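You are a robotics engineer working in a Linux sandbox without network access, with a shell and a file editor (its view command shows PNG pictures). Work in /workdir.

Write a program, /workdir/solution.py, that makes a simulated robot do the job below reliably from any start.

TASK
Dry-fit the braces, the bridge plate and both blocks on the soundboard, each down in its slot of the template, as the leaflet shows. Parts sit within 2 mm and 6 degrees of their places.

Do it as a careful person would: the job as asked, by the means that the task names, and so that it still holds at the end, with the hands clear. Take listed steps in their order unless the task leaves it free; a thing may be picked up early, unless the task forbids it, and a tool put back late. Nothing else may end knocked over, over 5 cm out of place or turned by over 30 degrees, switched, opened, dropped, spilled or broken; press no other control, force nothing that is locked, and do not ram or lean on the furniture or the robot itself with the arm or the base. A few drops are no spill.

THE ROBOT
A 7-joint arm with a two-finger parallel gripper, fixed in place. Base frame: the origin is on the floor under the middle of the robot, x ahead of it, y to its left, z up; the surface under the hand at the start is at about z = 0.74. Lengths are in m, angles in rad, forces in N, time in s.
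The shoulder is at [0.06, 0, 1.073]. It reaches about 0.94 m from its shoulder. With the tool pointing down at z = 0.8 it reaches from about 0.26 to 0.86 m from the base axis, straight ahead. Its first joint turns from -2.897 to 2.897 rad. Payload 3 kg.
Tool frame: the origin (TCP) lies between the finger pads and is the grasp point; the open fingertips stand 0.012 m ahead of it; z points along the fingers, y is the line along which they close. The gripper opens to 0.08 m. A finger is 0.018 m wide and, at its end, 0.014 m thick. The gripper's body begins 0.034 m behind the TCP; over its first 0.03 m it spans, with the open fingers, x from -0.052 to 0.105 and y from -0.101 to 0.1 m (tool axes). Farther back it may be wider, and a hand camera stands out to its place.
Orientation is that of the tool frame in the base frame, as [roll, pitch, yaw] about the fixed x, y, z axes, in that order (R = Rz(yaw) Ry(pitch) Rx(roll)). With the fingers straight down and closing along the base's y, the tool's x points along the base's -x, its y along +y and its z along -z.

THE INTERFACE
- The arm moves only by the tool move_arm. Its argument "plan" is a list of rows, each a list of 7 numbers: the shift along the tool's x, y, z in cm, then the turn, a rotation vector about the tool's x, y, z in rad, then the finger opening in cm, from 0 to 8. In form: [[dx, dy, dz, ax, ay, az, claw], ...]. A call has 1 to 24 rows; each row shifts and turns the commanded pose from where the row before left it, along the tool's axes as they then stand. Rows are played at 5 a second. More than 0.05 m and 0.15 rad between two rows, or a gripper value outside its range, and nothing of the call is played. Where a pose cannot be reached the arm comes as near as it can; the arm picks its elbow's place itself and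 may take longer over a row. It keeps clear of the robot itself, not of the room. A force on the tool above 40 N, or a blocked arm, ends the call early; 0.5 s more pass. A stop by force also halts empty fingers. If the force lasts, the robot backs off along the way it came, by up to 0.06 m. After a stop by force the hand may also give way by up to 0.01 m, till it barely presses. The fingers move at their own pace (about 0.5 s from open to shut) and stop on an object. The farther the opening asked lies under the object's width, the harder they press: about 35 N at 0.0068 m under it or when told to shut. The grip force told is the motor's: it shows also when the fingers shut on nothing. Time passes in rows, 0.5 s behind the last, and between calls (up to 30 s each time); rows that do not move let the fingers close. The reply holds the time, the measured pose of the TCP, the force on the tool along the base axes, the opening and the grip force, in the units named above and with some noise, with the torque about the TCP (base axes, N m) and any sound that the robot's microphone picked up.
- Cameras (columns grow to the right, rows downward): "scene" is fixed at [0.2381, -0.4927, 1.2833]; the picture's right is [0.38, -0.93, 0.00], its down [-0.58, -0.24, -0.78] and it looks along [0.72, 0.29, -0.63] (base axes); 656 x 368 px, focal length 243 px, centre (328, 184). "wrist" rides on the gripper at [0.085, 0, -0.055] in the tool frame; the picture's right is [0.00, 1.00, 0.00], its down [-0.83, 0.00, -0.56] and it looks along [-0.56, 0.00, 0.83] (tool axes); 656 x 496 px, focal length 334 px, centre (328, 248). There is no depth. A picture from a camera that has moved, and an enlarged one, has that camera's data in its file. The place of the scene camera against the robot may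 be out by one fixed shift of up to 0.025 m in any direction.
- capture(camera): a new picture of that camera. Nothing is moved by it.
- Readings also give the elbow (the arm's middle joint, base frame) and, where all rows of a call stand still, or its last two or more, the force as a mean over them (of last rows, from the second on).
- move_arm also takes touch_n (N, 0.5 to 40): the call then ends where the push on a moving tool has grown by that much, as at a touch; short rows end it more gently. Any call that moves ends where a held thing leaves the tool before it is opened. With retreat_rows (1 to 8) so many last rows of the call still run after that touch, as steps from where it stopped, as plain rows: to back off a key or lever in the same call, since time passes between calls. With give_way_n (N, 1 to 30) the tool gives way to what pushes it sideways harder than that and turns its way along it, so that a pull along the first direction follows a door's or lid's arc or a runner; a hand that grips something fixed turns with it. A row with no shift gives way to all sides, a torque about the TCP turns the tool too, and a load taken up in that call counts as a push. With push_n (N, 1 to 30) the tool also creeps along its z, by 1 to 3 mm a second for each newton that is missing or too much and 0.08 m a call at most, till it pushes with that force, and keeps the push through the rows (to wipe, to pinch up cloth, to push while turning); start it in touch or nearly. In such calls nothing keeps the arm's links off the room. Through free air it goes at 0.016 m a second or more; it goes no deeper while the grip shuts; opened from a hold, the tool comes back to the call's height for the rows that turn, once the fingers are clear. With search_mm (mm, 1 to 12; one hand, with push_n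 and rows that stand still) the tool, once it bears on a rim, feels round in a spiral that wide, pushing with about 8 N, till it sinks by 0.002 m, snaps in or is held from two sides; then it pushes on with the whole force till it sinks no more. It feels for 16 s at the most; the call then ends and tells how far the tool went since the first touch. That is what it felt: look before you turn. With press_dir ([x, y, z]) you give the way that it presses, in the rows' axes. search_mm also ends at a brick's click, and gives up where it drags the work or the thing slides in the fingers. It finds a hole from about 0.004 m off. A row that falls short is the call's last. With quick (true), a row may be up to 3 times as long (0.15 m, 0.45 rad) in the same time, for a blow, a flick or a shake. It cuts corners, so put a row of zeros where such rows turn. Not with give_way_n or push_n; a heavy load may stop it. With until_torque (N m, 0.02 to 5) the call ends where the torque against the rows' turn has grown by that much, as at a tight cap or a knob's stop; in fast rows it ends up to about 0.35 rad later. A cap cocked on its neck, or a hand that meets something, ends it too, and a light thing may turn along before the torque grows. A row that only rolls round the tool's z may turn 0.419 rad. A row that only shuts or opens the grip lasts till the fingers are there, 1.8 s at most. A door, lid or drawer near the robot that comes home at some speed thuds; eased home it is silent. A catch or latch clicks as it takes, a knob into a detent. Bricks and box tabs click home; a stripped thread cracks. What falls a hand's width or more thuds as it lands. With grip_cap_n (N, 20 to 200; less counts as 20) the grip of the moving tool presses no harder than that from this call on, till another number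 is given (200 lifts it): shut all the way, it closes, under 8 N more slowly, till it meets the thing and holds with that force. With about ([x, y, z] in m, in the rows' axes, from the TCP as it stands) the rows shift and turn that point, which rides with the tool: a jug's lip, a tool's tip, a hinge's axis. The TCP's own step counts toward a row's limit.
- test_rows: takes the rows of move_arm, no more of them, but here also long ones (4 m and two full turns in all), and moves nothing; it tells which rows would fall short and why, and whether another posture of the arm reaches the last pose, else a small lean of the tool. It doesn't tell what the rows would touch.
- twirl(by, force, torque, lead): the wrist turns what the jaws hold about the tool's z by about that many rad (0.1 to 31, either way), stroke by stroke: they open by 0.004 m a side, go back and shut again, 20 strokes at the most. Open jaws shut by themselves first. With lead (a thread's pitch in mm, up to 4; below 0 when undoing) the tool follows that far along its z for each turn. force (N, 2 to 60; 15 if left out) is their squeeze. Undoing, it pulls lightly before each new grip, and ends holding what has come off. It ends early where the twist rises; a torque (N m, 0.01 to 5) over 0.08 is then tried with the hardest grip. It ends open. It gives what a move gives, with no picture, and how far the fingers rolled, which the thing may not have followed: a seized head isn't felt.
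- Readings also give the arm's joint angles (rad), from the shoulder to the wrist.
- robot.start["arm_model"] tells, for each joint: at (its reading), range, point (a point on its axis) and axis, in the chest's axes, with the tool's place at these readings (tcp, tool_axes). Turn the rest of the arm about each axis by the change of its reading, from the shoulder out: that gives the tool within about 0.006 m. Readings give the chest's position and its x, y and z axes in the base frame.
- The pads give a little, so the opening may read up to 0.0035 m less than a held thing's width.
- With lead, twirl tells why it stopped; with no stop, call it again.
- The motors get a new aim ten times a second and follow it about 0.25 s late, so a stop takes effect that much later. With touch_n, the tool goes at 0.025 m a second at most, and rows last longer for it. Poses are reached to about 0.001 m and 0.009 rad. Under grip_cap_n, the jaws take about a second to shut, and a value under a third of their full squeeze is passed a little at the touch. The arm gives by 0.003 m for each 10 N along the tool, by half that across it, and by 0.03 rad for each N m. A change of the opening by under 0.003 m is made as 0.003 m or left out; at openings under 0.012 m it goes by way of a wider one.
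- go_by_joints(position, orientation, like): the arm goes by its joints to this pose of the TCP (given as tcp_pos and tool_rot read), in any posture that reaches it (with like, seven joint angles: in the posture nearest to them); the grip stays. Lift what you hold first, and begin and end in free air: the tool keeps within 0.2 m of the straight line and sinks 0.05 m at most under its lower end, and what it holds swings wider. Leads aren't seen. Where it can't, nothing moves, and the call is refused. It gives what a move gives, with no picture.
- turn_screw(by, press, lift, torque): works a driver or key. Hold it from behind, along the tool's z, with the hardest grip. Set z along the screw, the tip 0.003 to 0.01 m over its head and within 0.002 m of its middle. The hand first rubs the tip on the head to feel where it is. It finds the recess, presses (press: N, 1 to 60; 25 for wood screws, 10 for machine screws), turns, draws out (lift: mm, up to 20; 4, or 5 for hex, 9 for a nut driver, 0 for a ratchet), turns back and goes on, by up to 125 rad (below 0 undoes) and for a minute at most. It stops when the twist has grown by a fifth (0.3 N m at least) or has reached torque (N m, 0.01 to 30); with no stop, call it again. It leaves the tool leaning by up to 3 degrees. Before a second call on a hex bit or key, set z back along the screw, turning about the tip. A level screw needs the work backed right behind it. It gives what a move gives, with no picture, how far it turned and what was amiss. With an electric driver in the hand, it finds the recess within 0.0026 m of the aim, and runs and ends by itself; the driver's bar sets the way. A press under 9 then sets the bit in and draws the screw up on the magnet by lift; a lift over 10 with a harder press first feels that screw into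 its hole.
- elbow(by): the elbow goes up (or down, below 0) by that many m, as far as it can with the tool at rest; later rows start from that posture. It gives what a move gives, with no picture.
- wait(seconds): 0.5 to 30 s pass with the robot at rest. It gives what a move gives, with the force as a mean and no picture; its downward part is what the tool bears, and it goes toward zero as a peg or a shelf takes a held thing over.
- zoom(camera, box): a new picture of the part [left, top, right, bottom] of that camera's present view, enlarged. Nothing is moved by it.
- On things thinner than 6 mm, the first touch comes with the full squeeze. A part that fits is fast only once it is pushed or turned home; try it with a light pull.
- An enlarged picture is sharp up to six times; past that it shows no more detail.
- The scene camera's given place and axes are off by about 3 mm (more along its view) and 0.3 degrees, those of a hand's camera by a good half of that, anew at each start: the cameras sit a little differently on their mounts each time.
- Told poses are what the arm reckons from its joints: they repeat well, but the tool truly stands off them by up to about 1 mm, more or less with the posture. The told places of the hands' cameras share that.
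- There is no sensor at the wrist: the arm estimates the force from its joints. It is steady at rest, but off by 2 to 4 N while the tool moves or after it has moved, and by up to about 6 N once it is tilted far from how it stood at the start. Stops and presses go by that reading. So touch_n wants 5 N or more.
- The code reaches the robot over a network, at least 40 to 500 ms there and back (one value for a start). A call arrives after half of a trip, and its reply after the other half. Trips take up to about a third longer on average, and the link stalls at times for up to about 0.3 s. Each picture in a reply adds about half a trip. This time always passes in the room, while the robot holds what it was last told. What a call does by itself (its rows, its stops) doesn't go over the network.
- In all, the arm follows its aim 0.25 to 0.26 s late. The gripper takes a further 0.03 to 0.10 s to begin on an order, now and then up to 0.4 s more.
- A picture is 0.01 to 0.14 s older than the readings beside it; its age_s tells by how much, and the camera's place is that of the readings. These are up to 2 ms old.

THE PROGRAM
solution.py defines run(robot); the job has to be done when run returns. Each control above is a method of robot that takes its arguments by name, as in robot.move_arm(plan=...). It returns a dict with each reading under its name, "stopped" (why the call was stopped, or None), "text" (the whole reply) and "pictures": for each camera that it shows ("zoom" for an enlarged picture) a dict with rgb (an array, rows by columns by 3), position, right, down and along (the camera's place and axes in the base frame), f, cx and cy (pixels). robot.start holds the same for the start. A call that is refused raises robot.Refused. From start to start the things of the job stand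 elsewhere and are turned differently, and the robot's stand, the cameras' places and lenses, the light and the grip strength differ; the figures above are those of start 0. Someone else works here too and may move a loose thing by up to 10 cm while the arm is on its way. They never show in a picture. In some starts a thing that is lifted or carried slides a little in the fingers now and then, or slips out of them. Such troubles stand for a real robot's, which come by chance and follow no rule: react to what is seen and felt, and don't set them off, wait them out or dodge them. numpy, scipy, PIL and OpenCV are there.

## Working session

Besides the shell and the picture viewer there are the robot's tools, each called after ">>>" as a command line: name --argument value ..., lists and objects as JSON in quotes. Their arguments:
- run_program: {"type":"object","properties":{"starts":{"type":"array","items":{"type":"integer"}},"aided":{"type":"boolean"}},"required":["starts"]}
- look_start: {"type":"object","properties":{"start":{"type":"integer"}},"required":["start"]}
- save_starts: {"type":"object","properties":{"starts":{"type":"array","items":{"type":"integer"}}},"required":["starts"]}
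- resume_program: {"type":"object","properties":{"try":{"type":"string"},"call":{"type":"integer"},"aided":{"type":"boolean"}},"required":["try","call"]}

Start 0 reads:
t: 0.0
tcp_pos: [0.4922, -0.2223, 1.0503]
tool_rot: [-3.142, 0.0, -3.141]
force: [0.0, 0.0, 0.0]
torque: [0.0, 0.0, 0.0]
opening: 0.0801
grip_force: 0.1
joint angles: [0.475, -0.264, -0.911, 2.302, -0.244, 1.018, -0.29]
elbow: [0.0599, -0.073, 1.391]
chest position: [0.0, -0.0, 1.0731]
chest axes: [[1.0, 0.0, 0.0], [0.0, 1.0, 0.0], [0.0, 0.0, 1.0]]
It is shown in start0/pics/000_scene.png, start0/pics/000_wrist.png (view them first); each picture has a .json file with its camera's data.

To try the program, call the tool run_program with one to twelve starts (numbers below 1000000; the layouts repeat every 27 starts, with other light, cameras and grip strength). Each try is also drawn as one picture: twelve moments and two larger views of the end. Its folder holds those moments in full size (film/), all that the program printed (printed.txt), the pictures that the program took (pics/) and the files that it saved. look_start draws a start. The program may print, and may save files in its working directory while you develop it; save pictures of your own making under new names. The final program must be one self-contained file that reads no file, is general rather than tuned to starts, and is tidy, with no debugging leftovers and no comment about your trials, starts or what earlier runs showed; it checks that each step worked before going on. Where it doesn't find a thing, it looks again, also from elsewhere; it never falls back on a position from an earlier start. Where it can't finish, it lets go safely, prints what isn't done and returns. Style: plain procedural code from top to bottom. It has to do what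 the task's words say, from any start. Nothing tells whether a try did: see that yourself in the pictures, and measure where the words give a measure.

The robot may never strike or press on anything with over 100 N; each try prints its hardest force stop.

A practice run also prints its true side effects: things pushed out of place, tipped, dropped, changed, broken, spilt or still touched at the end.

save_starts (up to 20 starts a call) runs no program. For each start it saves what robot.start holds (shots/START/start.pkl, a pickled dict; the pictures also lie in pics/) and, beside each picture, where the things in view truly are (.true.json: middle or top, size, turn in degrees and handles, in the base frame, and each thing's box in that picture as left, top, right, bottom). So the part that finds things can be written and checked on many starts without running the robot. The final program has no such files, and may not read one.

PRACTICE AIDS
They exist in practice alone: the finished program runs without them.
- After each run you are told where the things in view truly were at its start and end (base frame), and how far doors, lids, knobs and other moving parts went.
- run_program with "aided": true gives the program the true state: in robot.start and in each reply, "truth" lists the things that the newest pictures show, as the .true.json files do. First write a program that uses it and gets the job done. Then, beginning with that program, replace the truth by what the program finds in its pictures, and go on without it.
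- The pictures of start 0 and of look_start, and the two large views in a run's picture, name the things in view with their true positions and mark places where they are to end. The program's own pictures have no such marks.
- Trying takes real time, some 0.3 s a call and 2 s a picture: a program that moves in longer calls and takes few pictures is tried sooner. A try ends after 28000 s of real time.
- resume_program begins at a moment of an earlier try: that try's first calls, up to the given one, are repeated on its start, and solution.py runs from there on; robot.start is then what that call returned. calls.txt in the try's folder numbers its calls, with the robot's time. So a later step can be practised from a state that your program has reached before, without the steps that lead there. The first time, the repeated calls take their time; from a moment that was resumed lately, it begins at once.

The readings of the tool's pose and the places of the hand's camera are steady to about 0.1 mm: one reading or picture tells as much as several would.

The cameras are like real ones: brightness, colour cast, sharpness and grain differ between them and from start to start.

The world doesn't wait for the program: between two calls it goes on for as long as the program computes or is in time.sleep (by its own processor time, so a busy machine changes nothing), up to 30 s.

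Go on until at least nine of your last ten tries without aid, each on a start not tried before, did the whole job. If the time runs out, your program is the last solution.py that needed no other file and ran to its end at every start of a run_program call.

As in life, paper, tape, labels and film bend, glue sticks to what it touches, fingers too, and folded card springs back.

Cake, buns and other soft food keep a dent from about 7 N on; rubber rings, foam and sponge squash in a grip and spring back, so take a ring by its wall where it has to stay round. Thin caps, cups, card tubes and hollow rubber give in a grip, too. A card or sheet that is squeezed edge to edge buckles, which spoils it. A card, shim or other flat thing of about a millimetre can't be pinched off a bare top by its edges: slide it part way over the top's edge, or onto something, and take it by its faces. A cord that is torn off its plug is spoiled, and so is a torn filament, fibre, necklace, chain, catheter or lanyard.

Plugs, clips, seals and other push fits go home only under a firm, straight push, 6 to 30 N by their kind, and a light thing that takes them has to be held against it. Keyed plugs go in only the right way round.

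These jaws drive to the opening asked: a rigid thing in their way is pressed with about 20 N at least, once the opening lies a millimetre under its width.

```bash
cd /workdir; ls -laR . | head -50; cat start0/pics/*.json
```

```text
.:
total 16
drwxr-xr-x  4 agent agent 4096 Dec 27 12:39 .
drwxr-xr-x 22 root  root  4096 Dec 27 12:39 ..
drwxr-xr-x  2 agent agent 4096 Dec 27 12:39 pics
drwxr-xr-x  3 agent agent 4096 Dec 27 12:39 start0

./pics:
total 8
drwxr-xr-x 2 agent agent 4096 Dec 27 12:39 .
drwxr-xr-x 4 agent agent 4096 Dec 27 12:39 ..

./start0:
total 12
drwxr-xr-x 3 agent agent 4096 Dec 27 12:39 .
drwxr-xr-x 4 agent agent 4096 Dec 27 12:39 ..
drwxr-xr-x 2 agent agent 4096 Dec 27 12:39 pics

./start0/pics:
total 836
drwxr-xr-x 2 agent agent   4096 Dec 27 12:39 .
drwxr-xr-x 3 agent agent   4096 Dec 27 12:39 ..
-rw-r--r-- 1 agent agent    198 Jan  1  1970 000_scene.json
-rw-r--r-- 1 agent agent 406743 Jan  1  1970 000_scene.png
-rw-r--r-- 1 agent agent    193 Jan  1  1970 000_wrist.json
-rw-r--r-- 1 agent agent 427806 Jan  1  1970 000_wrist.png
{"position": [0.2381, -0.4927, 1.2833], "right": [0.3782, -0.9257, 0.0], "down": [-0.5801, -0.237, -0.7793], "along": [0.7214, 0.2947, -0.6267], "f": 242.6, "cx": 328.0, "cy": 184.0, "age_s": 0.064}{"position": [0.4062, -0.2225, 1.1046], "right": [-0.0011, 1.0, 0.0012], "down": [0.827, 0.0002, 0.5621], "along": [0.5621, 0.0016, -0.827], "f": 334.4, "cx": 328.0, "cy": 248.0, "age_s": 0.03}
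```

View /workdir/start0/pics/000_scene.png

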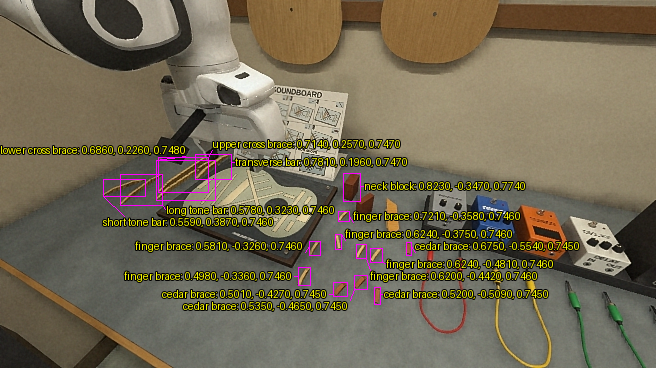

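View /workdir/start0/pics/000_wrist.png

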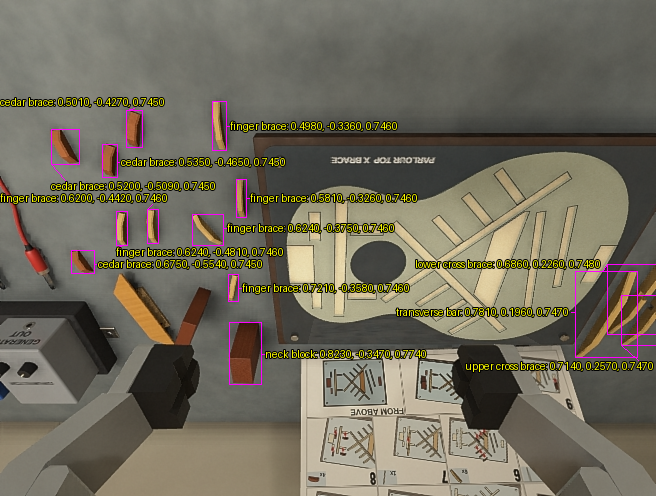

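>>> save_starts --starts '[0,1,2,3,4,5,6,7,8,9,10,11]'

```text
shots/0: start.pkl, pics/000_scene.true.json, pics/000_wrist.true.json
shots/1: start.pkl, pics/000_scene.true.json, pics/000_wrist.true.json
shots/2: start.pkl, pics/000_scene.true.json, pics/000_wrist.true.json
shots/3: start.pkl, pics/000_scene.true.json, pics/000_wrist.true.json
shots/4: start.pkl, pics/000_scene.true.json, pics/000_wrist.true.json
shots/5: start.pkl, pics/000_scene.true.json, pics/000_wrist.true.json
shots/6: start.pkl, pics/000_scene.true.json, pics/000_wrist.true.json
shots/7: start.pkl, pics/000_scene.true.json, pics/000_wrist.true.json
shots/8: start.pkl, pics/000_scene.true.json, pics/000_wrist.true.json
shots/9: start.pkl, pics/000_scene.true.json, pics/000_wrist.true.json
shots/10: start.pkl, pics/000_scene.true.json, pics/000_wrist.true.json
shots/11: start.pkl, pics/000_scene.true.json, pics/000_wrist.true.json
```

>>> look_start --start 1

```text
t: 0.0
tcp_pos: [0.4676, -0.0336, 0.9843]
tool_rot: [-3.14, 0.002, -3.138]
force: [0.0, 0.0, 0.0]
torque: [0.0, 0.0, 0.0]
opening: 0.0799
grip_force: 0.1
joint angles: [-0.061, -0.293, -0.021, 2.634, -0.01, 0.799, -0.077]
elbow: [0.0479, -0.0011, 1.3989]
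chest position: [0.0, 0.0, 1.0729]
chest axes: [[1.0, 0.0004, 0.0], [-0.0004, 1.0, 0.0], [0.0, 0.0, 1.0]]
pictures: runs/002_start1/pics/000_scene.png, runs/002_start1/pics/000_wrist.png
```

```bash
cd /workdir; ls -R shots/0 runs; cat shots/0/pics/000_scene.true.json; echo; cat shots/0/pics/000_wrist.true.json; python3 -c "
import pickle
d=pickle.load(open('shots/0/start.pkl','rb'))
for k,v in d.items():
    if k=='pictures':
        for c,p in v.items(): print(c,{a:(b if a!='rgb' else b.shape) for a,b in p.items()})
    else: print(k,v)
"; nproc; free -g; python3 -V; pip list 2>/dev/null
```

```text
runs:
002_start1

runs/002_start1:
pics

runs/002_start1/pics:
000_scene.json
000_scene.png
000_wrist.json
000_wrist.png

shots/0:
pics
start.pkl

shots/0/pics:
000_scene.json
000_scene.png
000_scene.true.json
000_wrist.json
000_wrist.png
000_wrist.true.json
{"time_s": 0.0, "things": [{"name": "lower cross brace", "centre": [0.686, 0.226, 0.748], "size": [0.255, 0.008, 0.015], "yaw": -2.0, "tilt": 0, "foot_top_z": [0.74, 0.755], "box": [156, 160, 215, 200]}, {"name": "upper cross brace", "centre": [0.714, 0.257, 0.747], "size": [0.255, 0.008, 0.015], "yaw": 0.0, "tilt": 0, "foot_top_z": [0.74, 0.755], "box": [158, 157, 208, 192]}, {"name": "transverse bar", "centre": [0.781, 0.196, 0.747], "size": [0.18, 0.011, 0.015], "yaw": 1.0, "tilt": 0, "foot_top_z": [0.74, 0.755], "box": [195, 154, 231, 179]}, {"name": "long tone bar", "centre": [0.578, 0.323, 0.746], "size": [0.165, 0.007, 0.013], "yaw": 7.0, "tilt": 0, "foot_top_z": [0.74, 0.753], "box": [120, 174, 162, 205]}, {"name": "short tone bar", "centre": [0.559, 0.387, 0.746], "size": [0.12, 0.007, 0.013], "yaw": -23.0, "tilt": 0, "foot_top_z": [0.74, 0.753], "box": [103, 179, 145, 196]}, {"name": "finger brace", "centre":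 [0.581, -0.326, 0.746], "size": [0.048, 0.007, 0.012], "yaw": -5.0, "tilt": 0, "foot_top_z": [0.74, 0.752], "box": [309, 241, 320, 255]}, {"name": "finger brace", "centre": [0.721, -0.358, 0.746], "size": [0.048, 0.007, 0.012], "yaw": -16.0, "tilt": 0, "foot_top_z": [0.74, 0.752], "box": [338, 211, 349, 221]}, {"name": "finger brace", "centre": [0.498, -0.336, 0.746], "size": [0.048, 0.007, 0.012], "yaw": -3.0, "tilt": 0, "foot_top_z": [0.74, 0.752], "box": [298, 267, 310, 285]}, {"name": "finger brace", "centre": [0.624, -0.375, 0.746], "size": [0.048, 0.007, 0.012], "yaw": 30.0, "tilt": 0, "foot_top_z": [0.74, 0.752], "box": [335, 234, 341, 249]}, {"name": "finger brace", "centre": [0.624, -0.481, 0.746], "size": [0.048, 0.007, 0.012], "yaw": -17.0, "tilt": 0, "foot_top_z": [0.74, 0.752], "box": [370, 248, 382, 262]}, {"name": "finger brace", "centre": [0.62, -0.442, 0.746], "size": [0.048, 0.007, 0.012], "yaw": -11.0, "tilt": 0, "foot_top_z": [0.74, 0.752], "box": [356, 244, 366, 258]}, {"name": "cedar brace", "centre": [0.501, -0.427, 0.745], "size": [0.036, 0.01, 0.011], "yaw": -21.0, "tilt": 0, "foot_top_z": [0.74, 0.751], "box": [333, 282, 347, 296]}, {"name": "cedar brace", "centre": [0.535, -0.465, 0.745], "size": [0.036, 0.01, 0.011], "yaw": -22.0, "tilt": 0, "foot_top_z": [0.74, 0.751], "box": [354, 275, 367, 289]}, {"name": "cedar brace", "centre": [0.52, -0.509, 0.745], "size": [0.036, 0.01, 0.011], "yaw": 7.0, "tilt": 0, "foot_top_z": [0.74, 0.751], "box": [374, 287, 380, 304]}, {"name": "cedar brace", "centre": [0.675, -0.554, 0.745], "size": [0.036, 0.01, 0.011], "yaw": 10.0, "tilt": 0, "foot_top_z": [0.74, 0.751], "box": [406, 242, 411, 255]}, {"name": "neck block", "centre": [0.823, -0.347, 0.774], "size": [0.03, 0.058, 0.068], "yaw": -93.0, "tilt": 0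, "foot_top_z": [0.74, 0.808], "box": [343, 173, 360, 201]}]}
{"time_s": 0.0, "things": [{"name": "lower cross brace", "centre": [0.686, 0.226, 0.748], "size": [0.255, 0.008, 0.015], "yaw": -2.0, "tilt": 0, "foot_top_z": [0.74, 0.755], "box": [607, 264, 656, 334]}, {"name": "upper cross brace", "centre": [0.714, 0.257, 0.747], "size": [0.255, 0.008, 0.015], "yaw": 0.0, "tilt": 0, "foot_top_z": [0.74, 0.755], "box": [621, 295, 656, 345]}, {"name": "transverse bar", "centre": [0.781, 0.196, 0.747], "size": [0.18, 0.011, 0.015], "yaw": 1.0, "tilt": 0, "foot_top_z": [0.74, 0.755], "box": [575, 271, 637, 357]}, {"name": "long tone bar", "centre": [0.578, 0.323, 0.746], "size": [0.165, 0.007, 0.013], "yaw": 7.0, "tilt": 0, "foot_top_z": [0.74, 0.753]}, {"name": "short tone bar", "centre": [0.559, 0.387, 0.746], "size": [0.12, 0.007, 0.013], "yaw": -23.0, "tilt": 0, "foot_top_z": [0.74, 0.753]}, {"name": "finger brace", "centre": [0.581, -0.326, 0.746], "size": [0.048, 0.007, 0.012], "yaw": -5.0, "tilt": 0, "foot_top_z": [0.74, 0.752], "box": [236, 179, 246, 217]}, {"name": "finger brace", "centre": [0.721, -0.358, 0.746], "size": [0.048, 0.007, 0.012], "yaw": -16.0, "tilt": 0, "foot_top_z": [0.74, 0.752], "box": [228, 274, 238, 301]}, {"name": "finger brace", "centre": [0.498, -0.336, 0.746], "size": [0.048, 0.007, 0.012], "yaw": -3.0, "tilt": 0, "foot_top_z": [0.74, 0.752], "box": [212, 101, 226, 150]}, {"name": "finger brace", "centre": [0.624, -0.375, 0.746], "size": [0.048, 0.007, 0.012], "yaw": 30.0, "tilt": 0, "foot_top_z": [0.74, 0.752], "box": [192, 214, 223, 245]}, {"name": "finger brace", "centre": [0.624, -0.481, 0.746], "size": [0.048, 0.007, 0.012], "yaw": -17.0, "tilt": 0, "foot_top_z": [0.74, 0.752], "box": [116, 211, 127, 245]}, {"name": "finger brace", "centre":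 [0.62, -0.442, 0.746], "size": [0.048, 0.007, 0.012], "yaw": -11.0, "tilt": 0, "foot_top_z": [0.74, 0.752], "box": [147, 209, 158, 243]}, {"name": "cedar brace", "centre": [0.501, -0.427, 0.745], "size": [0.036, 0.01, 0.011], "yaw": -21.0, "tilt": 0, "foot_top_z": [0.74, 0.751], "box": [126, 110, 142, 147]}, {"name": "cedar brace", "centre": [0.535, -0.465, 0.745], "size": [0.036, 0.01, 0.011], "yaw": -22.0, "tilt": 0, "foot_top_z": [0.74, 0.751], "box": [102, 144, 117, 177]}, {"name": "cedar brace", "centre": [0.52, -0.509, 0.745], "size": [0.036, 0.01, 0.011], "yaw": 7.0, "tilt": 0, "foot_top_z": [0.74, 0.751], "box": [51, 129, 79, 164]}, {"name": "cedar brace", "centre": [0.675, -0.554, 0.745], "size": [0.036, 0.01, 0.011], "yaw": 10.0, "tilt": 0, "foot_top_z": [0.74, 0.751], "box": [71, 250, 94, 273]}, {"name": "neck block", "centre": [0.823, -0.347, 0.774], "size": [0.03, 0.058, 0.068], "yaw": -93.0, "tilt": 0, "foot_top_z": [0.74, 0.808], "box": [229, 322, 261, 384]}]}stopped None
text t: 0.0
tcp_pos: [0.4922, -0.2223, 1.0503]
tool_rot: [-3.142, 0.0, -3.141]
force: [0.0, 0.0, 0.0]
torque: [0.0, 0.0, 0.0]
opening: 0.0801
grip_force: 0.1
joint angles: [0.475, -0.264, -0.911, 2.302, -0.244, 1.018, -0.29]
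elbow: [0.0599, -0.073, 1.391]
chest position: [0.0, -0.0, 1.0731]
chest axes: [[1.0, 0.0, 0.0], [0.0, 1.0, 0.0], [0.0, 0.0, 1.0]]
t 0.0
tcp_pos [0.4922, -0.2223, 1.0503]
tool_rot [-3.142, 0.0, -3.141]
force [0.0, 0.0, 0.0]
torque [0.0, 0.0, 0.0]
opening 0.0801
grip_force 0.1
joint angles [0.475, -0.264, -0.911, 2.302, -0.244, 1.018, -0.29]
elbow [0.0599, -0.073, 1.391]
chest position [0.0, -0.0, 1.0731]
chest axes [[1.0, 0.0, 0.0], [0.0, 1.0, 0.0], [0.0, 0.0, 1.0]]
scene {'position': array([ 0.2381, -0.4927,  1.2833]), 'right': array([ 0.3782, -0.9257,  0.    ]), 'down': array([-0.5801, -0.237 , -0.7793]), 'along': array([ 0.7214,  0.2947, -0.6267]), 'f': 242.6, 'cx': 328.0, 'cy': 184.0, 'age_s': 0.064, 'rgb': (368, 656, 3)}
wrist {'position': array([ 0.4062, -0.2225,  1.1046]), 'right': array([-0.0011,  1.    ,  0.0012]), 'down': array([8.270e-01, 2.000e-04, 5.621e-01]), 'along': array([ 0.5621,  0.0016, -0.827 ]), 'f': 334.4, 'cx': 328.0, 'cy': 248.0, 'age_s': 0.03, 'rgb': (496, 656, 3)}
arm_model {'at': [0.47456, -0.26372, -0.91089, 2.30174, -0.24382, 1.0177, -0.28955], 'range': [[-2.86234, 2.86234], [-1.72788, 1.72788], [-2.86234, 2.86234], [0.10472, 3.03687], [-2.86234, 2.86234], [-0.57596, 3.12414], [-3.64774, 2.07694]], 'point': [[0.06, 0.0, 0.0], [0.06, 0.0, 0.0], [-0.0133, -0.0377, 0.3051], [0.0599, -0.0733, 0.3183], [0.4077, -0.1975, 0.1846], [0.4077, -0.1975, 0.1846], [0.4921, -0.2225, 0.0776]], 'axis': [[0.0, 0.0, 1.0], [-0.457, 0.8895, 0.0], [-0.2319, -0.1191, 0.9654], [0.3983, 0.8938, 0.206], [0.8156, -0.2423, -0.5255], [0.2852, 0.9585, 0.0006], [0.0, 0.0007, -1.0]], 'slides': [False, False, False, False, False, False, False], 'tcp': [0.4921, -0.2224, -0.0224], 'tool_axes': [[-1.0, -0.0004, 0.0], [-0.0004, 1.0, 0.0007], [0.0, 0.0007, -1.0]]}
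2
               total        used        free      shared  buff/cache   available
Mem:               3           0           3           0           0           3
Swap:              0           0           0
Python 3.13.15
```

View /workdir/runs/002_start1/pics/000_scene.png

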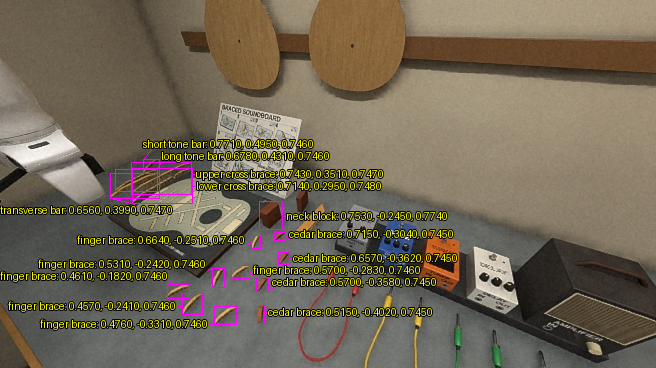

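View /workdir/runs/002_start1/pics/000_wrist.png

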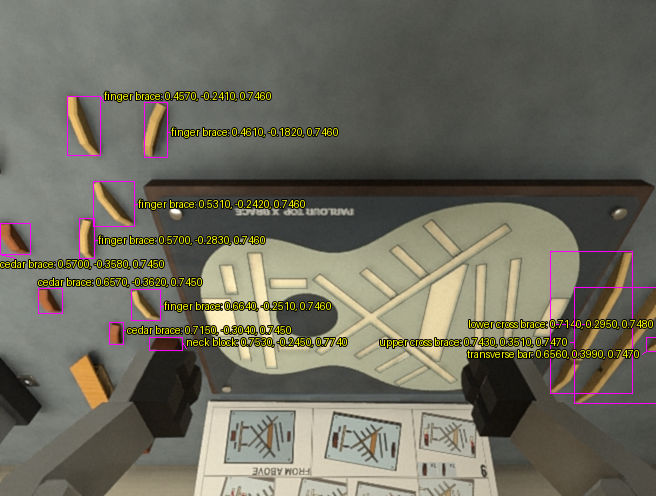

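```bash
cd /workdir; python3 -c "
import json,pickle
for s in range(12):
    d=pickle.load(open(f'shots/{s}/start.pkl','rb'))
    print('START',s,d['tcp_pos'],d['tool_rot'],d['chest position'], d['pictures']['scene']['position'], d['pictures']['scene']['f'], d['pictures']['wrist']['f'])
    for t in json.load(open(f'shots/{s}/pics/000_scene.true.json'))['things']:
        print('  ',t['name'],t['centre'],t['size'],t['yaw'],t['tilt'],[k for k in t if k not in ('name','centre','size','yaw','tilt','box','foot_top_z')])
" | head -150; python3 -c "import cv2,scipy,numpy,PIL;print(cv2.__version__,scipy.__version__,numpy.__version__,PIL.__version__)"
```

```text
START 0 [0.4922, -0.2223, 1.0503] [-3.142, 0.0, -3.141] [0.0, -0.0, 1.0731] [ 0.2381 -0.4927  1.2833] 242.6 334.4
   lower cross brace [0.686, 0.226, 0.748] [0.255, 0.008, 0.015] -2.0 0 []
   upper cross brace [0.714, 0.257, 0.747] [0.255, 0.008, 0.015] 0.0 0 []
   transverse bar [0.781, 0.196, 0.747] [0.18, 0.011, 0.015] 1.0 0 []
   long tone bar [0.578, 0.323, 0.746] [0.165, 0.007, 0.013] 7.0 0 []
   short tone bar [0.559, 0.387, 0.746] [0.12, 0.007, 0.013] -23.0 0 []
   finger brace [0.581, -0.326, 0.746] [0.048, 0.007, 0.012] -5.0 0 []
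   finger brace [0.721, -0.358, 0.746] [0.048, 0.007, 0.012] -16.0 0 []
   finger brace [0.498, -0.336, 0.746] [0.048, 0.007, 0.012] -3.0 0 []
   finger brace [0.624, -0.375, 0.746] [0.048, 0.007, 0.012] 30.0 0 []
   finger brace [0.624, -0.481, 0.746] [0.048, 0.007, 0.012] -17.0 0 []
   finger brace [0.62, -0.442, 0.746] [0.048, 0.007, 0.012] -11.0 0 []
   cedar brace [0.501, -0.427, 0.745] [0.036, 0.01, 0.011] -21.0 0 []
   cedar brace [0.535, -0.465, 0.745] [0.036, 0.01, 0.011] -22.0 0 []
   cedar brace [0.52, -0.509, 0.745] [0.036, 0.01, 0.011] 7.0 0 []
   cedar brace [0.675, -0.554, 0.745] [0.036, 0.01, 0.011] 10.0 0 []
   neck block [0.823, -0.347, 0.774] [0.03, 0.058, 0.068] -93.0 0 []
START 1 [0.4676, -0.0336, 0.9843] [-3.14, 0.002, -3.138] [0.0, 0.0, 1.0729] [ 0.4176 -0.641   1.2837] 206.7 334.4
   lower cross brace [0.714, 0.295, 0.748] [0.255, 0.008, 0.015] 4.0 0 []
   upper cross brace [0.743, 0.351, 0.747] [0.255, 0.008, 0.015] 0.0 0 []
   transverse bar [0.656, 0.399, 0.747] [0.18, 0.011, 0.015] 0.0 0 []
   long tone bar [0.678, 0.431, 0.746] [0.165, 0.007, 0.013] 2.0 0 []
   short tone bar [0.771, 0.495, 0.746] [0.12, 0.007, 0.013] 32.0 0 []
   finger brace [0.461, -0.182, 0.746] [0.048, 0.007, 0.012] -29.0 0 []
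   finger brace [0.531, -0.242, 0.746] [0.048, 0.007, 0.012] 20.0 0 []
   finger brace [0.457, -0.241, 0.746] [0.048, 0.007, 0.012] 0.0 0 []
   finger brace [0.664, -0.251, 0.746] [0.048, 0.007, 0.012] 17.0 0 []
   finger brace [0.476, -0.331, 0.746] [0.048, 0.007, 0.012] -19.0 0 []
   finger brace [0.57, -0.283, 0.746] [0.048, 0.007, 0.012] -20.0 0 []
   cedar brace [0.57, -0.358, 0.745] [0.036, 0.01, 0.011] 2.0 0 []
   cedar brace [0.657, -0.362, 0.745] [0.036, 0.01, 0.011] -1.0 0 []
   cedar brace [0.515, -0.402, 0.745] [0.036, 0.01, 0.011] 34.0 0 []
   cedar brace [0.715, -0.304, 0.745] [0.036, 0.01, 0.011] -16.0 0 []
   neck block [0.753, -0.245, 0.774] [0.03, 0.058, 0.068] -95.0 0 []
START 2 [0.4126, 0.3351, 1.079] [3.142, 0.0, 3.14] [-0.0001, -0.0001, 1.073] [ 0.0508 -0.6303  1.4436] 230.9 334.4
   lower cross brace [0.684, 0.303, 0.748] [0.255, 0.008, 0.015] 4.0 0 []
   upper cross brace [0.737, 0.347, 0.747] [0.255, 0.008, 0.015] 4.0 0 []
   transverse bar [0.689, 0.386, 0.747] [0.18, 0.011, 0.015] -3.0 0 []
   long tone bar [0.814, 0.429, 0.746] [0.165, 0.007, 0.013] 9.0 0 []
   short tone bar [0.682, 0.508, 0.746] [0.12, 0.007, 0.013] -18.0 0 []
   finger brace [0.447, -0.199, 0.746] [0.048, 0.007, 0.012] 8.0 0 []
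   finger brace [0.728, -0.251, 0.746] [0.048, 0.007, 0.012] -20.0 0 []
   finger brace [0.642, -0.236, 0.746] [0.048, 0.007, 0.012] 13.0 0 []
   finger brace [0.579, -0.281, 0.746] [0.048, 0.007, 0.012] 17.0 0 []
   finger brace [0.548, -0.316, 0.746] [0.048, 0.007, 0.012] -14.0 0 []
   finger brace [0.75, -0.353, 0.746] [0.048, 0.007, 0.012] -3.0 0 []
   cedar brace [0.459, -0.258, 0.745] [0.036, 0.01, 0.011] 19.0 0 []
   cedar brace [0.722, -0.321, 0.745] [0.036, 0.01, 0.011] -21.0 0 []
   cedar brace [0.47, -0.331, 0.745] [0.036, 0.01, 0.011] -7.0 0 []
   cedar brace [0.595, -0.367, 0.745] [0.036, 0.01, 0.011] -33.0 0 []
   neck block [0.801, -0.234, 0.774] [0.03, 0.058, 0.068] -82.0 0 []
START 3 [0.5427, -0.0315, 1.022] [-3.142, -0.004, 3.142] [-0.0, -0.0, 1.073] [ 0.0702 -0.6437  1.2857] 290.1 334.4
   lower cross brace [0.752, 0.192, 0.748] [0.255, 0.008, 0.015] -13.0 0 []
   upper cross brace [0.704, 0.254, 0.747] [0.255, 0.008, 0.015] -1.0 0 []
   transverse bar [0.731, 0.302, 0.747] [0.18, 0.011, 0.015] 0.0 0 []
   long tone bar [0.626, 0.336, 0.746] [0.165, 0.007, 0.013] -1.0 0 []
   short tone bar [0.772, 0.399, 0.746] [0.12, 0.007, 0.013] 21.0 0 []
   finger brace [0.556, -0.337, 0.746] [0.048, 0.007, 0.012] -3.0 0 []
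   finger brace [0.667, -0.343, 0.746] [0.048, 0.007, 0.012] -6.0 0 []
   finger brace [0.585, -0.401, 0.746] [0.048, 0.007, 0.012] -3.0 0 []
   finger brace [0.666, -0.378, 0.746] [0.048, 0.007, 0.012] 4.0 0 []
   finger brace [0.453, -0.31, 0.746] [0.048, 0.007, 0.012] 20.0 0 []
   finger brace [0.592, -0.465, 0.746] [0.048, 0.007, 0.012] 26.0 0 []
   cedar brace [0.506, -0.373, 0.745] [0.036, 0.01, 0.011] 12.0 0 []
   cedar brace [0.675, -0.46, 0.745] [0.036, 0.01, 0.011] 7.0 0 []
   cedar brace [0.574, -0.521, 0.745] [0.036, 0.01, 0.011] 17.0 0 []
   cedar brace [0.532, -0.458, 0.745] [0.036, 0.01, 0.011] -29.0 0 []
   neck block [0.745, -0.35, 0.774] [0.03, 0.058, 0.068] -113.0 0 []
START 4 [0.4617, -0.1497, 1.0818] [-3.142, 0.0, -3.14] [-0.0, -0.0, 1.073] [ 0.4106 -0.6343  1.2826] 253.4 334.4
   lower cross brace [0.682, 0.192, 0.748] [0.255, 0.008, 0.015] 4.0 0 []
   upper cross brace [0.674, 0.253, 0.747] [0.255, 0.008, 0.015] 2.0 0 []
   transverse bar [0.71, 0.305, 0.747] [0.18, 0.011, 0.015] 1.0 0 []
   long tone bar [0.68, 0.341, 0.746] [0.165, 0.007, 0.013] -5.0 0 []
   short tone bar [0.626, 0.413, 0.746] [0.12, 0.007, 0.013] 6.0 0 []
   finger brace [0.563, -0.344, 0.746] [0.048, 0.007, 0.012] 27.0 0 []
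   finger brace [0.689, -0.351, 0.746] [0.048, 0.007, 0.012] -8.0 0 []
   finger brace [0.516, -0.388, 0.746] [0.048, 0.007, 0.012] 11.0 0 []
   finger brace [0.633, -0.396, 0.746] [0.048, 0.007, 0.012] 2.0 0 []
   finger brace [0.489, -0.317, 0.746] [0.048, 0.007, 0.012] -17.0 0 []
   finger brace [0.644, -0.43, 0.746] [0.048, 0.007, 0.012] -2.0 0 []
   cedar brace [0.479, -0.481, 0.745] [0.036, 0.01, 0.011] -17.0 0 []
   cedar brace [0.726, -0.447, 0.745] [0.036, 0.01, 0.011] 6.0 0 []
   cedar brace [0.603, -0.474, 0.745] [0.036, 0.01, 0.011] 26.0 0 []
   cedar brace [0.755, -0.545, 0.745] [0.036, 0.01, 0.011] -25.0 0 []
   neck block [0.822, -0.367, 0.774] [0.03, 0.058, 0.068] -119.0 0 []
START 5 [0.3449, -0.3058, 1.0724] [-3.142, 0.0, 3.142] [0.0, -0.0, 1.0731] [ 0.405  -0.6353  1.4394] 305.6 334.4
   lower cross brace [0.635, 0.203, 0.748] [0.255, 0.008, 0.015] -9.0 0 []
   upper cross brace [0.666, 0.256, 0.747] [0.255, 0.008, 0.015] -2.0 0 []
   transverse bar [0.705, 0.295, 0.747] [0.18, 0.011, 0.015] 2.0 0 []
   long tone bar [0.691, 0.332, 0.746] [0.165, 0.007, 0.013] 3.0 0 []
   short tone bar [0.683, 0.408, 0.746] [0.12, 0.007, 0.013] -30.0 0 []
   finger brace [0.475, -0.339, 0.746] [0.048, 0.007, 0.012] 0.0 0 []
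   finger brace [0.698, -0.331, 0.746] [0.048, 0.007, 0.012] 16.0 0 []
   finger brace [0.585, -0.388, 0.746] [0.048, 0.007, 0.012] 10.0 0 []
   finger brace [0.578, -0.343, 0.746] [0.048, 0.007, 0.012] -25.0 0 []
   finger brace [0.532, -0.426, 0.746] [0.048, 0.007, 0.012] -32.0 0 []
   finger brace [0.664, -0.394, 0.746] [0.048, 0.007, 0.012] 0.0 0 []
   cedar brace [0.508, -0.367, 0.745] [0.036, 0.01, 0.011] -11.0 0 []
   cedar brace [0.607, -0.454, 0.745] [0.036, 0.01, 0.011] 7.0 0 []
   cedar brace [0.472, -0.494, 0.745] [0.036, 0.01, 0.011] -10.0 0 []
   cedar brace [0.605, -0.542, 0.745] [0.036, 0.01, 0.011] -21.0 0 []
   neck block [0.773, -0.336, 0.774] [0.03, 0.058, 0.068] -97.0 0 []
START 6 [0.4004, 0.274, 0.997] [-3.141, 0.0, 3.142] [0.0002, -0.0003, 1.073] [ 0.2361 -0.4941  1.4409] 225.3 334.4
   lower cross brace [0.566, 0.201, 0.748] [0.255, 0.008, 0.015] -5.0 0 []
   upper cross brace [0.607, 0.243, 0.747] [0.255, 0.008, 0.015] 3.0 0 []
   transverse bar [0.607, 0.284, 0.747] [0.18, 0.011, 0.015] -4.0 0 []
   long tone bar [0.613, 0.347, 0.746] [0.165, 0.007, 0.013] 1.0 0 []
   short tone bar [0.673, 0.388, 0.746] [0.12, 0.007, 0.013] -4.0 0 []
   finger brace [0.504, -0.319, 0.746] [0.048, 0.007, 0.012] -22.0 0 []
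   finger brace [0.437, -0.301, 0.746] [0.048, 0.007, 0.012] -19.0 0 []
   finger brace [0.636, -0.397, 0.746] [0.048, 0.007, 0.012] -5.0 0 []
   finger brace [0.551, -0.376, 0.746] [0.048, 0.007, 0.012] -5.0 0 []
   cedar brace [0.518, -0.5, 0.745] [0.036, 0.01, 0.011] -28.0 0 []
   cedar brace [0.511, -0.457, 0.745] [0.036, 0.01, 0.011] 36.0 0 []
   cedar brace [0.444, -0.47, 0.745] [0.036, 0.01, 0.011] 7.0 0 []
   cedar brace [0.652, -0.536, 0.745] [0.036, 0.01, 0.011] -7.0 0 []
   neck block [0.782, -0.342, 0.774] [0.03, 0.058, 0.068] -77.0 0 []
   tail block [0.758, -0.419, 0.774] [0.018, 0.058, 0.068] -84.0 0 []
   bridge plate [0.775, -0.49, 0.755] [0.03, 0.152, 0.003] -86.0 0 []
START 7 [0.5159, 0.0255, 1.0726] [3.142, 0.0, -3.14] [0.0, -0.0, 1.0729] [ 0.0514 -0.6321  1.4416] 261.5 334.4
   lower cross brace [0.692, 0.189, 0.748] [0.255, 0.008, 0.015] -2.0 0 []
   upper cross brace [0.641, 0.244, 0.747] [0.255, 0.008, 0.015] 2.0 0 []
   transverse bar [0.729, 0.3, 0.747] [0.18, 0.011, 0.015] 0.0 0 []
   long tone bar [0.653, 0.339, 0.746] [0.165, 0.007, 0.013] 2.0 0 []
   short tone bar [0.646, 0.391, 0.746] [0.12, 0.007, 0.013] 11.0 0 []
   finger brace [0.452, -0.223, 0.746] [0.048, 0.007, 0.012] -10.0 0 []
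   finger brace [0.683, -0.344, 0.746] [0.048, 0.007, 0.012] 27.0 0 []
   finger brace [0.517, -0.341, 0.746] [0.048, 0.007, 0.012] -24.0 0 []
   finger brace [0.58, -0.388, 0.746] [0.048, 0.007, 0.012] 4.0 0 []
   finger brace [0.463, -0.394, 0.746] [0.048, 0.007, 0.012] 13.0 0 []
   finger brace [0.696, -0.398, 0.746] [0.048, 0.007, 0.012] 2.0 0 []
   cedar brace [0.475, -0.434, 0.745] [0.036, 0.01, 0.011] -13.0 0 []
   cedar brace [0.64, -0.478, 0.745] [0.036, 0.01, 0.011] -13.0 0 []
   cedar brace [0.544, -0.493, 0.745] [0.036, 0.01, 0.011] -26.0 0 []
   cedar brace [0.754, -0.527, 0.745] [0.036, 0.01, 0.011] -11.0 0 []
   neck block [0.793, -0.354, 0.774] [0.03, 0.058, 0.068] -94.0 0 []
START 8 [0.4655, -0.1352, 1.0058] [-3.141, -0.002, -3.141] [0.0001, -0.0, 1.0728] [ 0.4102 -0.6353  1.2814] 224.9 334.4
   lower cross brace [0.688, 0.192, 0.748] [0.255, 0.008, 0.015] -6.0 0 []
   upper cross brace [0.707, 0.244, 0.747] [0.255, 0.008, 0.015] -5.0 0 []
   transverse bar [0.555, 0.293, 0.747] [0.18, 0.011, 0.015] 0.0 0 []
   long tone bar [0.717, 0.334, 0.746] [0.165, 0.007, 0.013] -8.0 0 []
   short tone bar [0.742, 0.292, 0.746] [0.12, 0.007, 0.013] 6.0 0 []
   finger brace [0.496, -0.36, 0.746] [0.048, 0.007, 0.012] -22.0 0 []
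   finger brace [0.615, -0.341, 0.746] [0.048, 0.007, 0.012] 11.0 0 []
   finger brace [0.54, -0.398, 0.746] [0.048, 0.007, 0.012] -11.0 0 []
   finger brace [0.712, -0.337, 0.746] [0.048, 0.007, 0.012] 0.0 0 []
   finger brace [0.484, -0.322, 0.746] [0.048, 0.007, 0.012] -1.0 0 []
   finger brace [0.627, -0.388, 0.746] [0.048, 0.007, 0.012] 9.0 0 []
   cedar brace [0.593, -0.475, 0.745] [0.036, 0.01, 0.011] -10.0 0 []
   cedar brace [0.654, -0.483, 0.745] [0.036, 0.01, 0.011] 2.0 0 []
4.12.0 1.16.1 2.3.5 12.3.0
```

```bash
cd /workdir; python3 -c "
from PIL import Image
W=Image.new('RGB',(656*3,368*4))
for s in range(12):
    W.paste(Image.open(f'shots/{s}/pics/000_scene.png'),((s%3)*656,(s//3)*368))
W.save('pics/m_scene.png')
W=Image.new('RGB',(656*3,496*4))
for s in range(12):
    W.paste(Image.open(f'shots/{s}/pics/000_wrist.png'),((s%3)*656,(s//3)*496))
W.save('pics/m_wrist.png')
"
```

```text
(no output)
```

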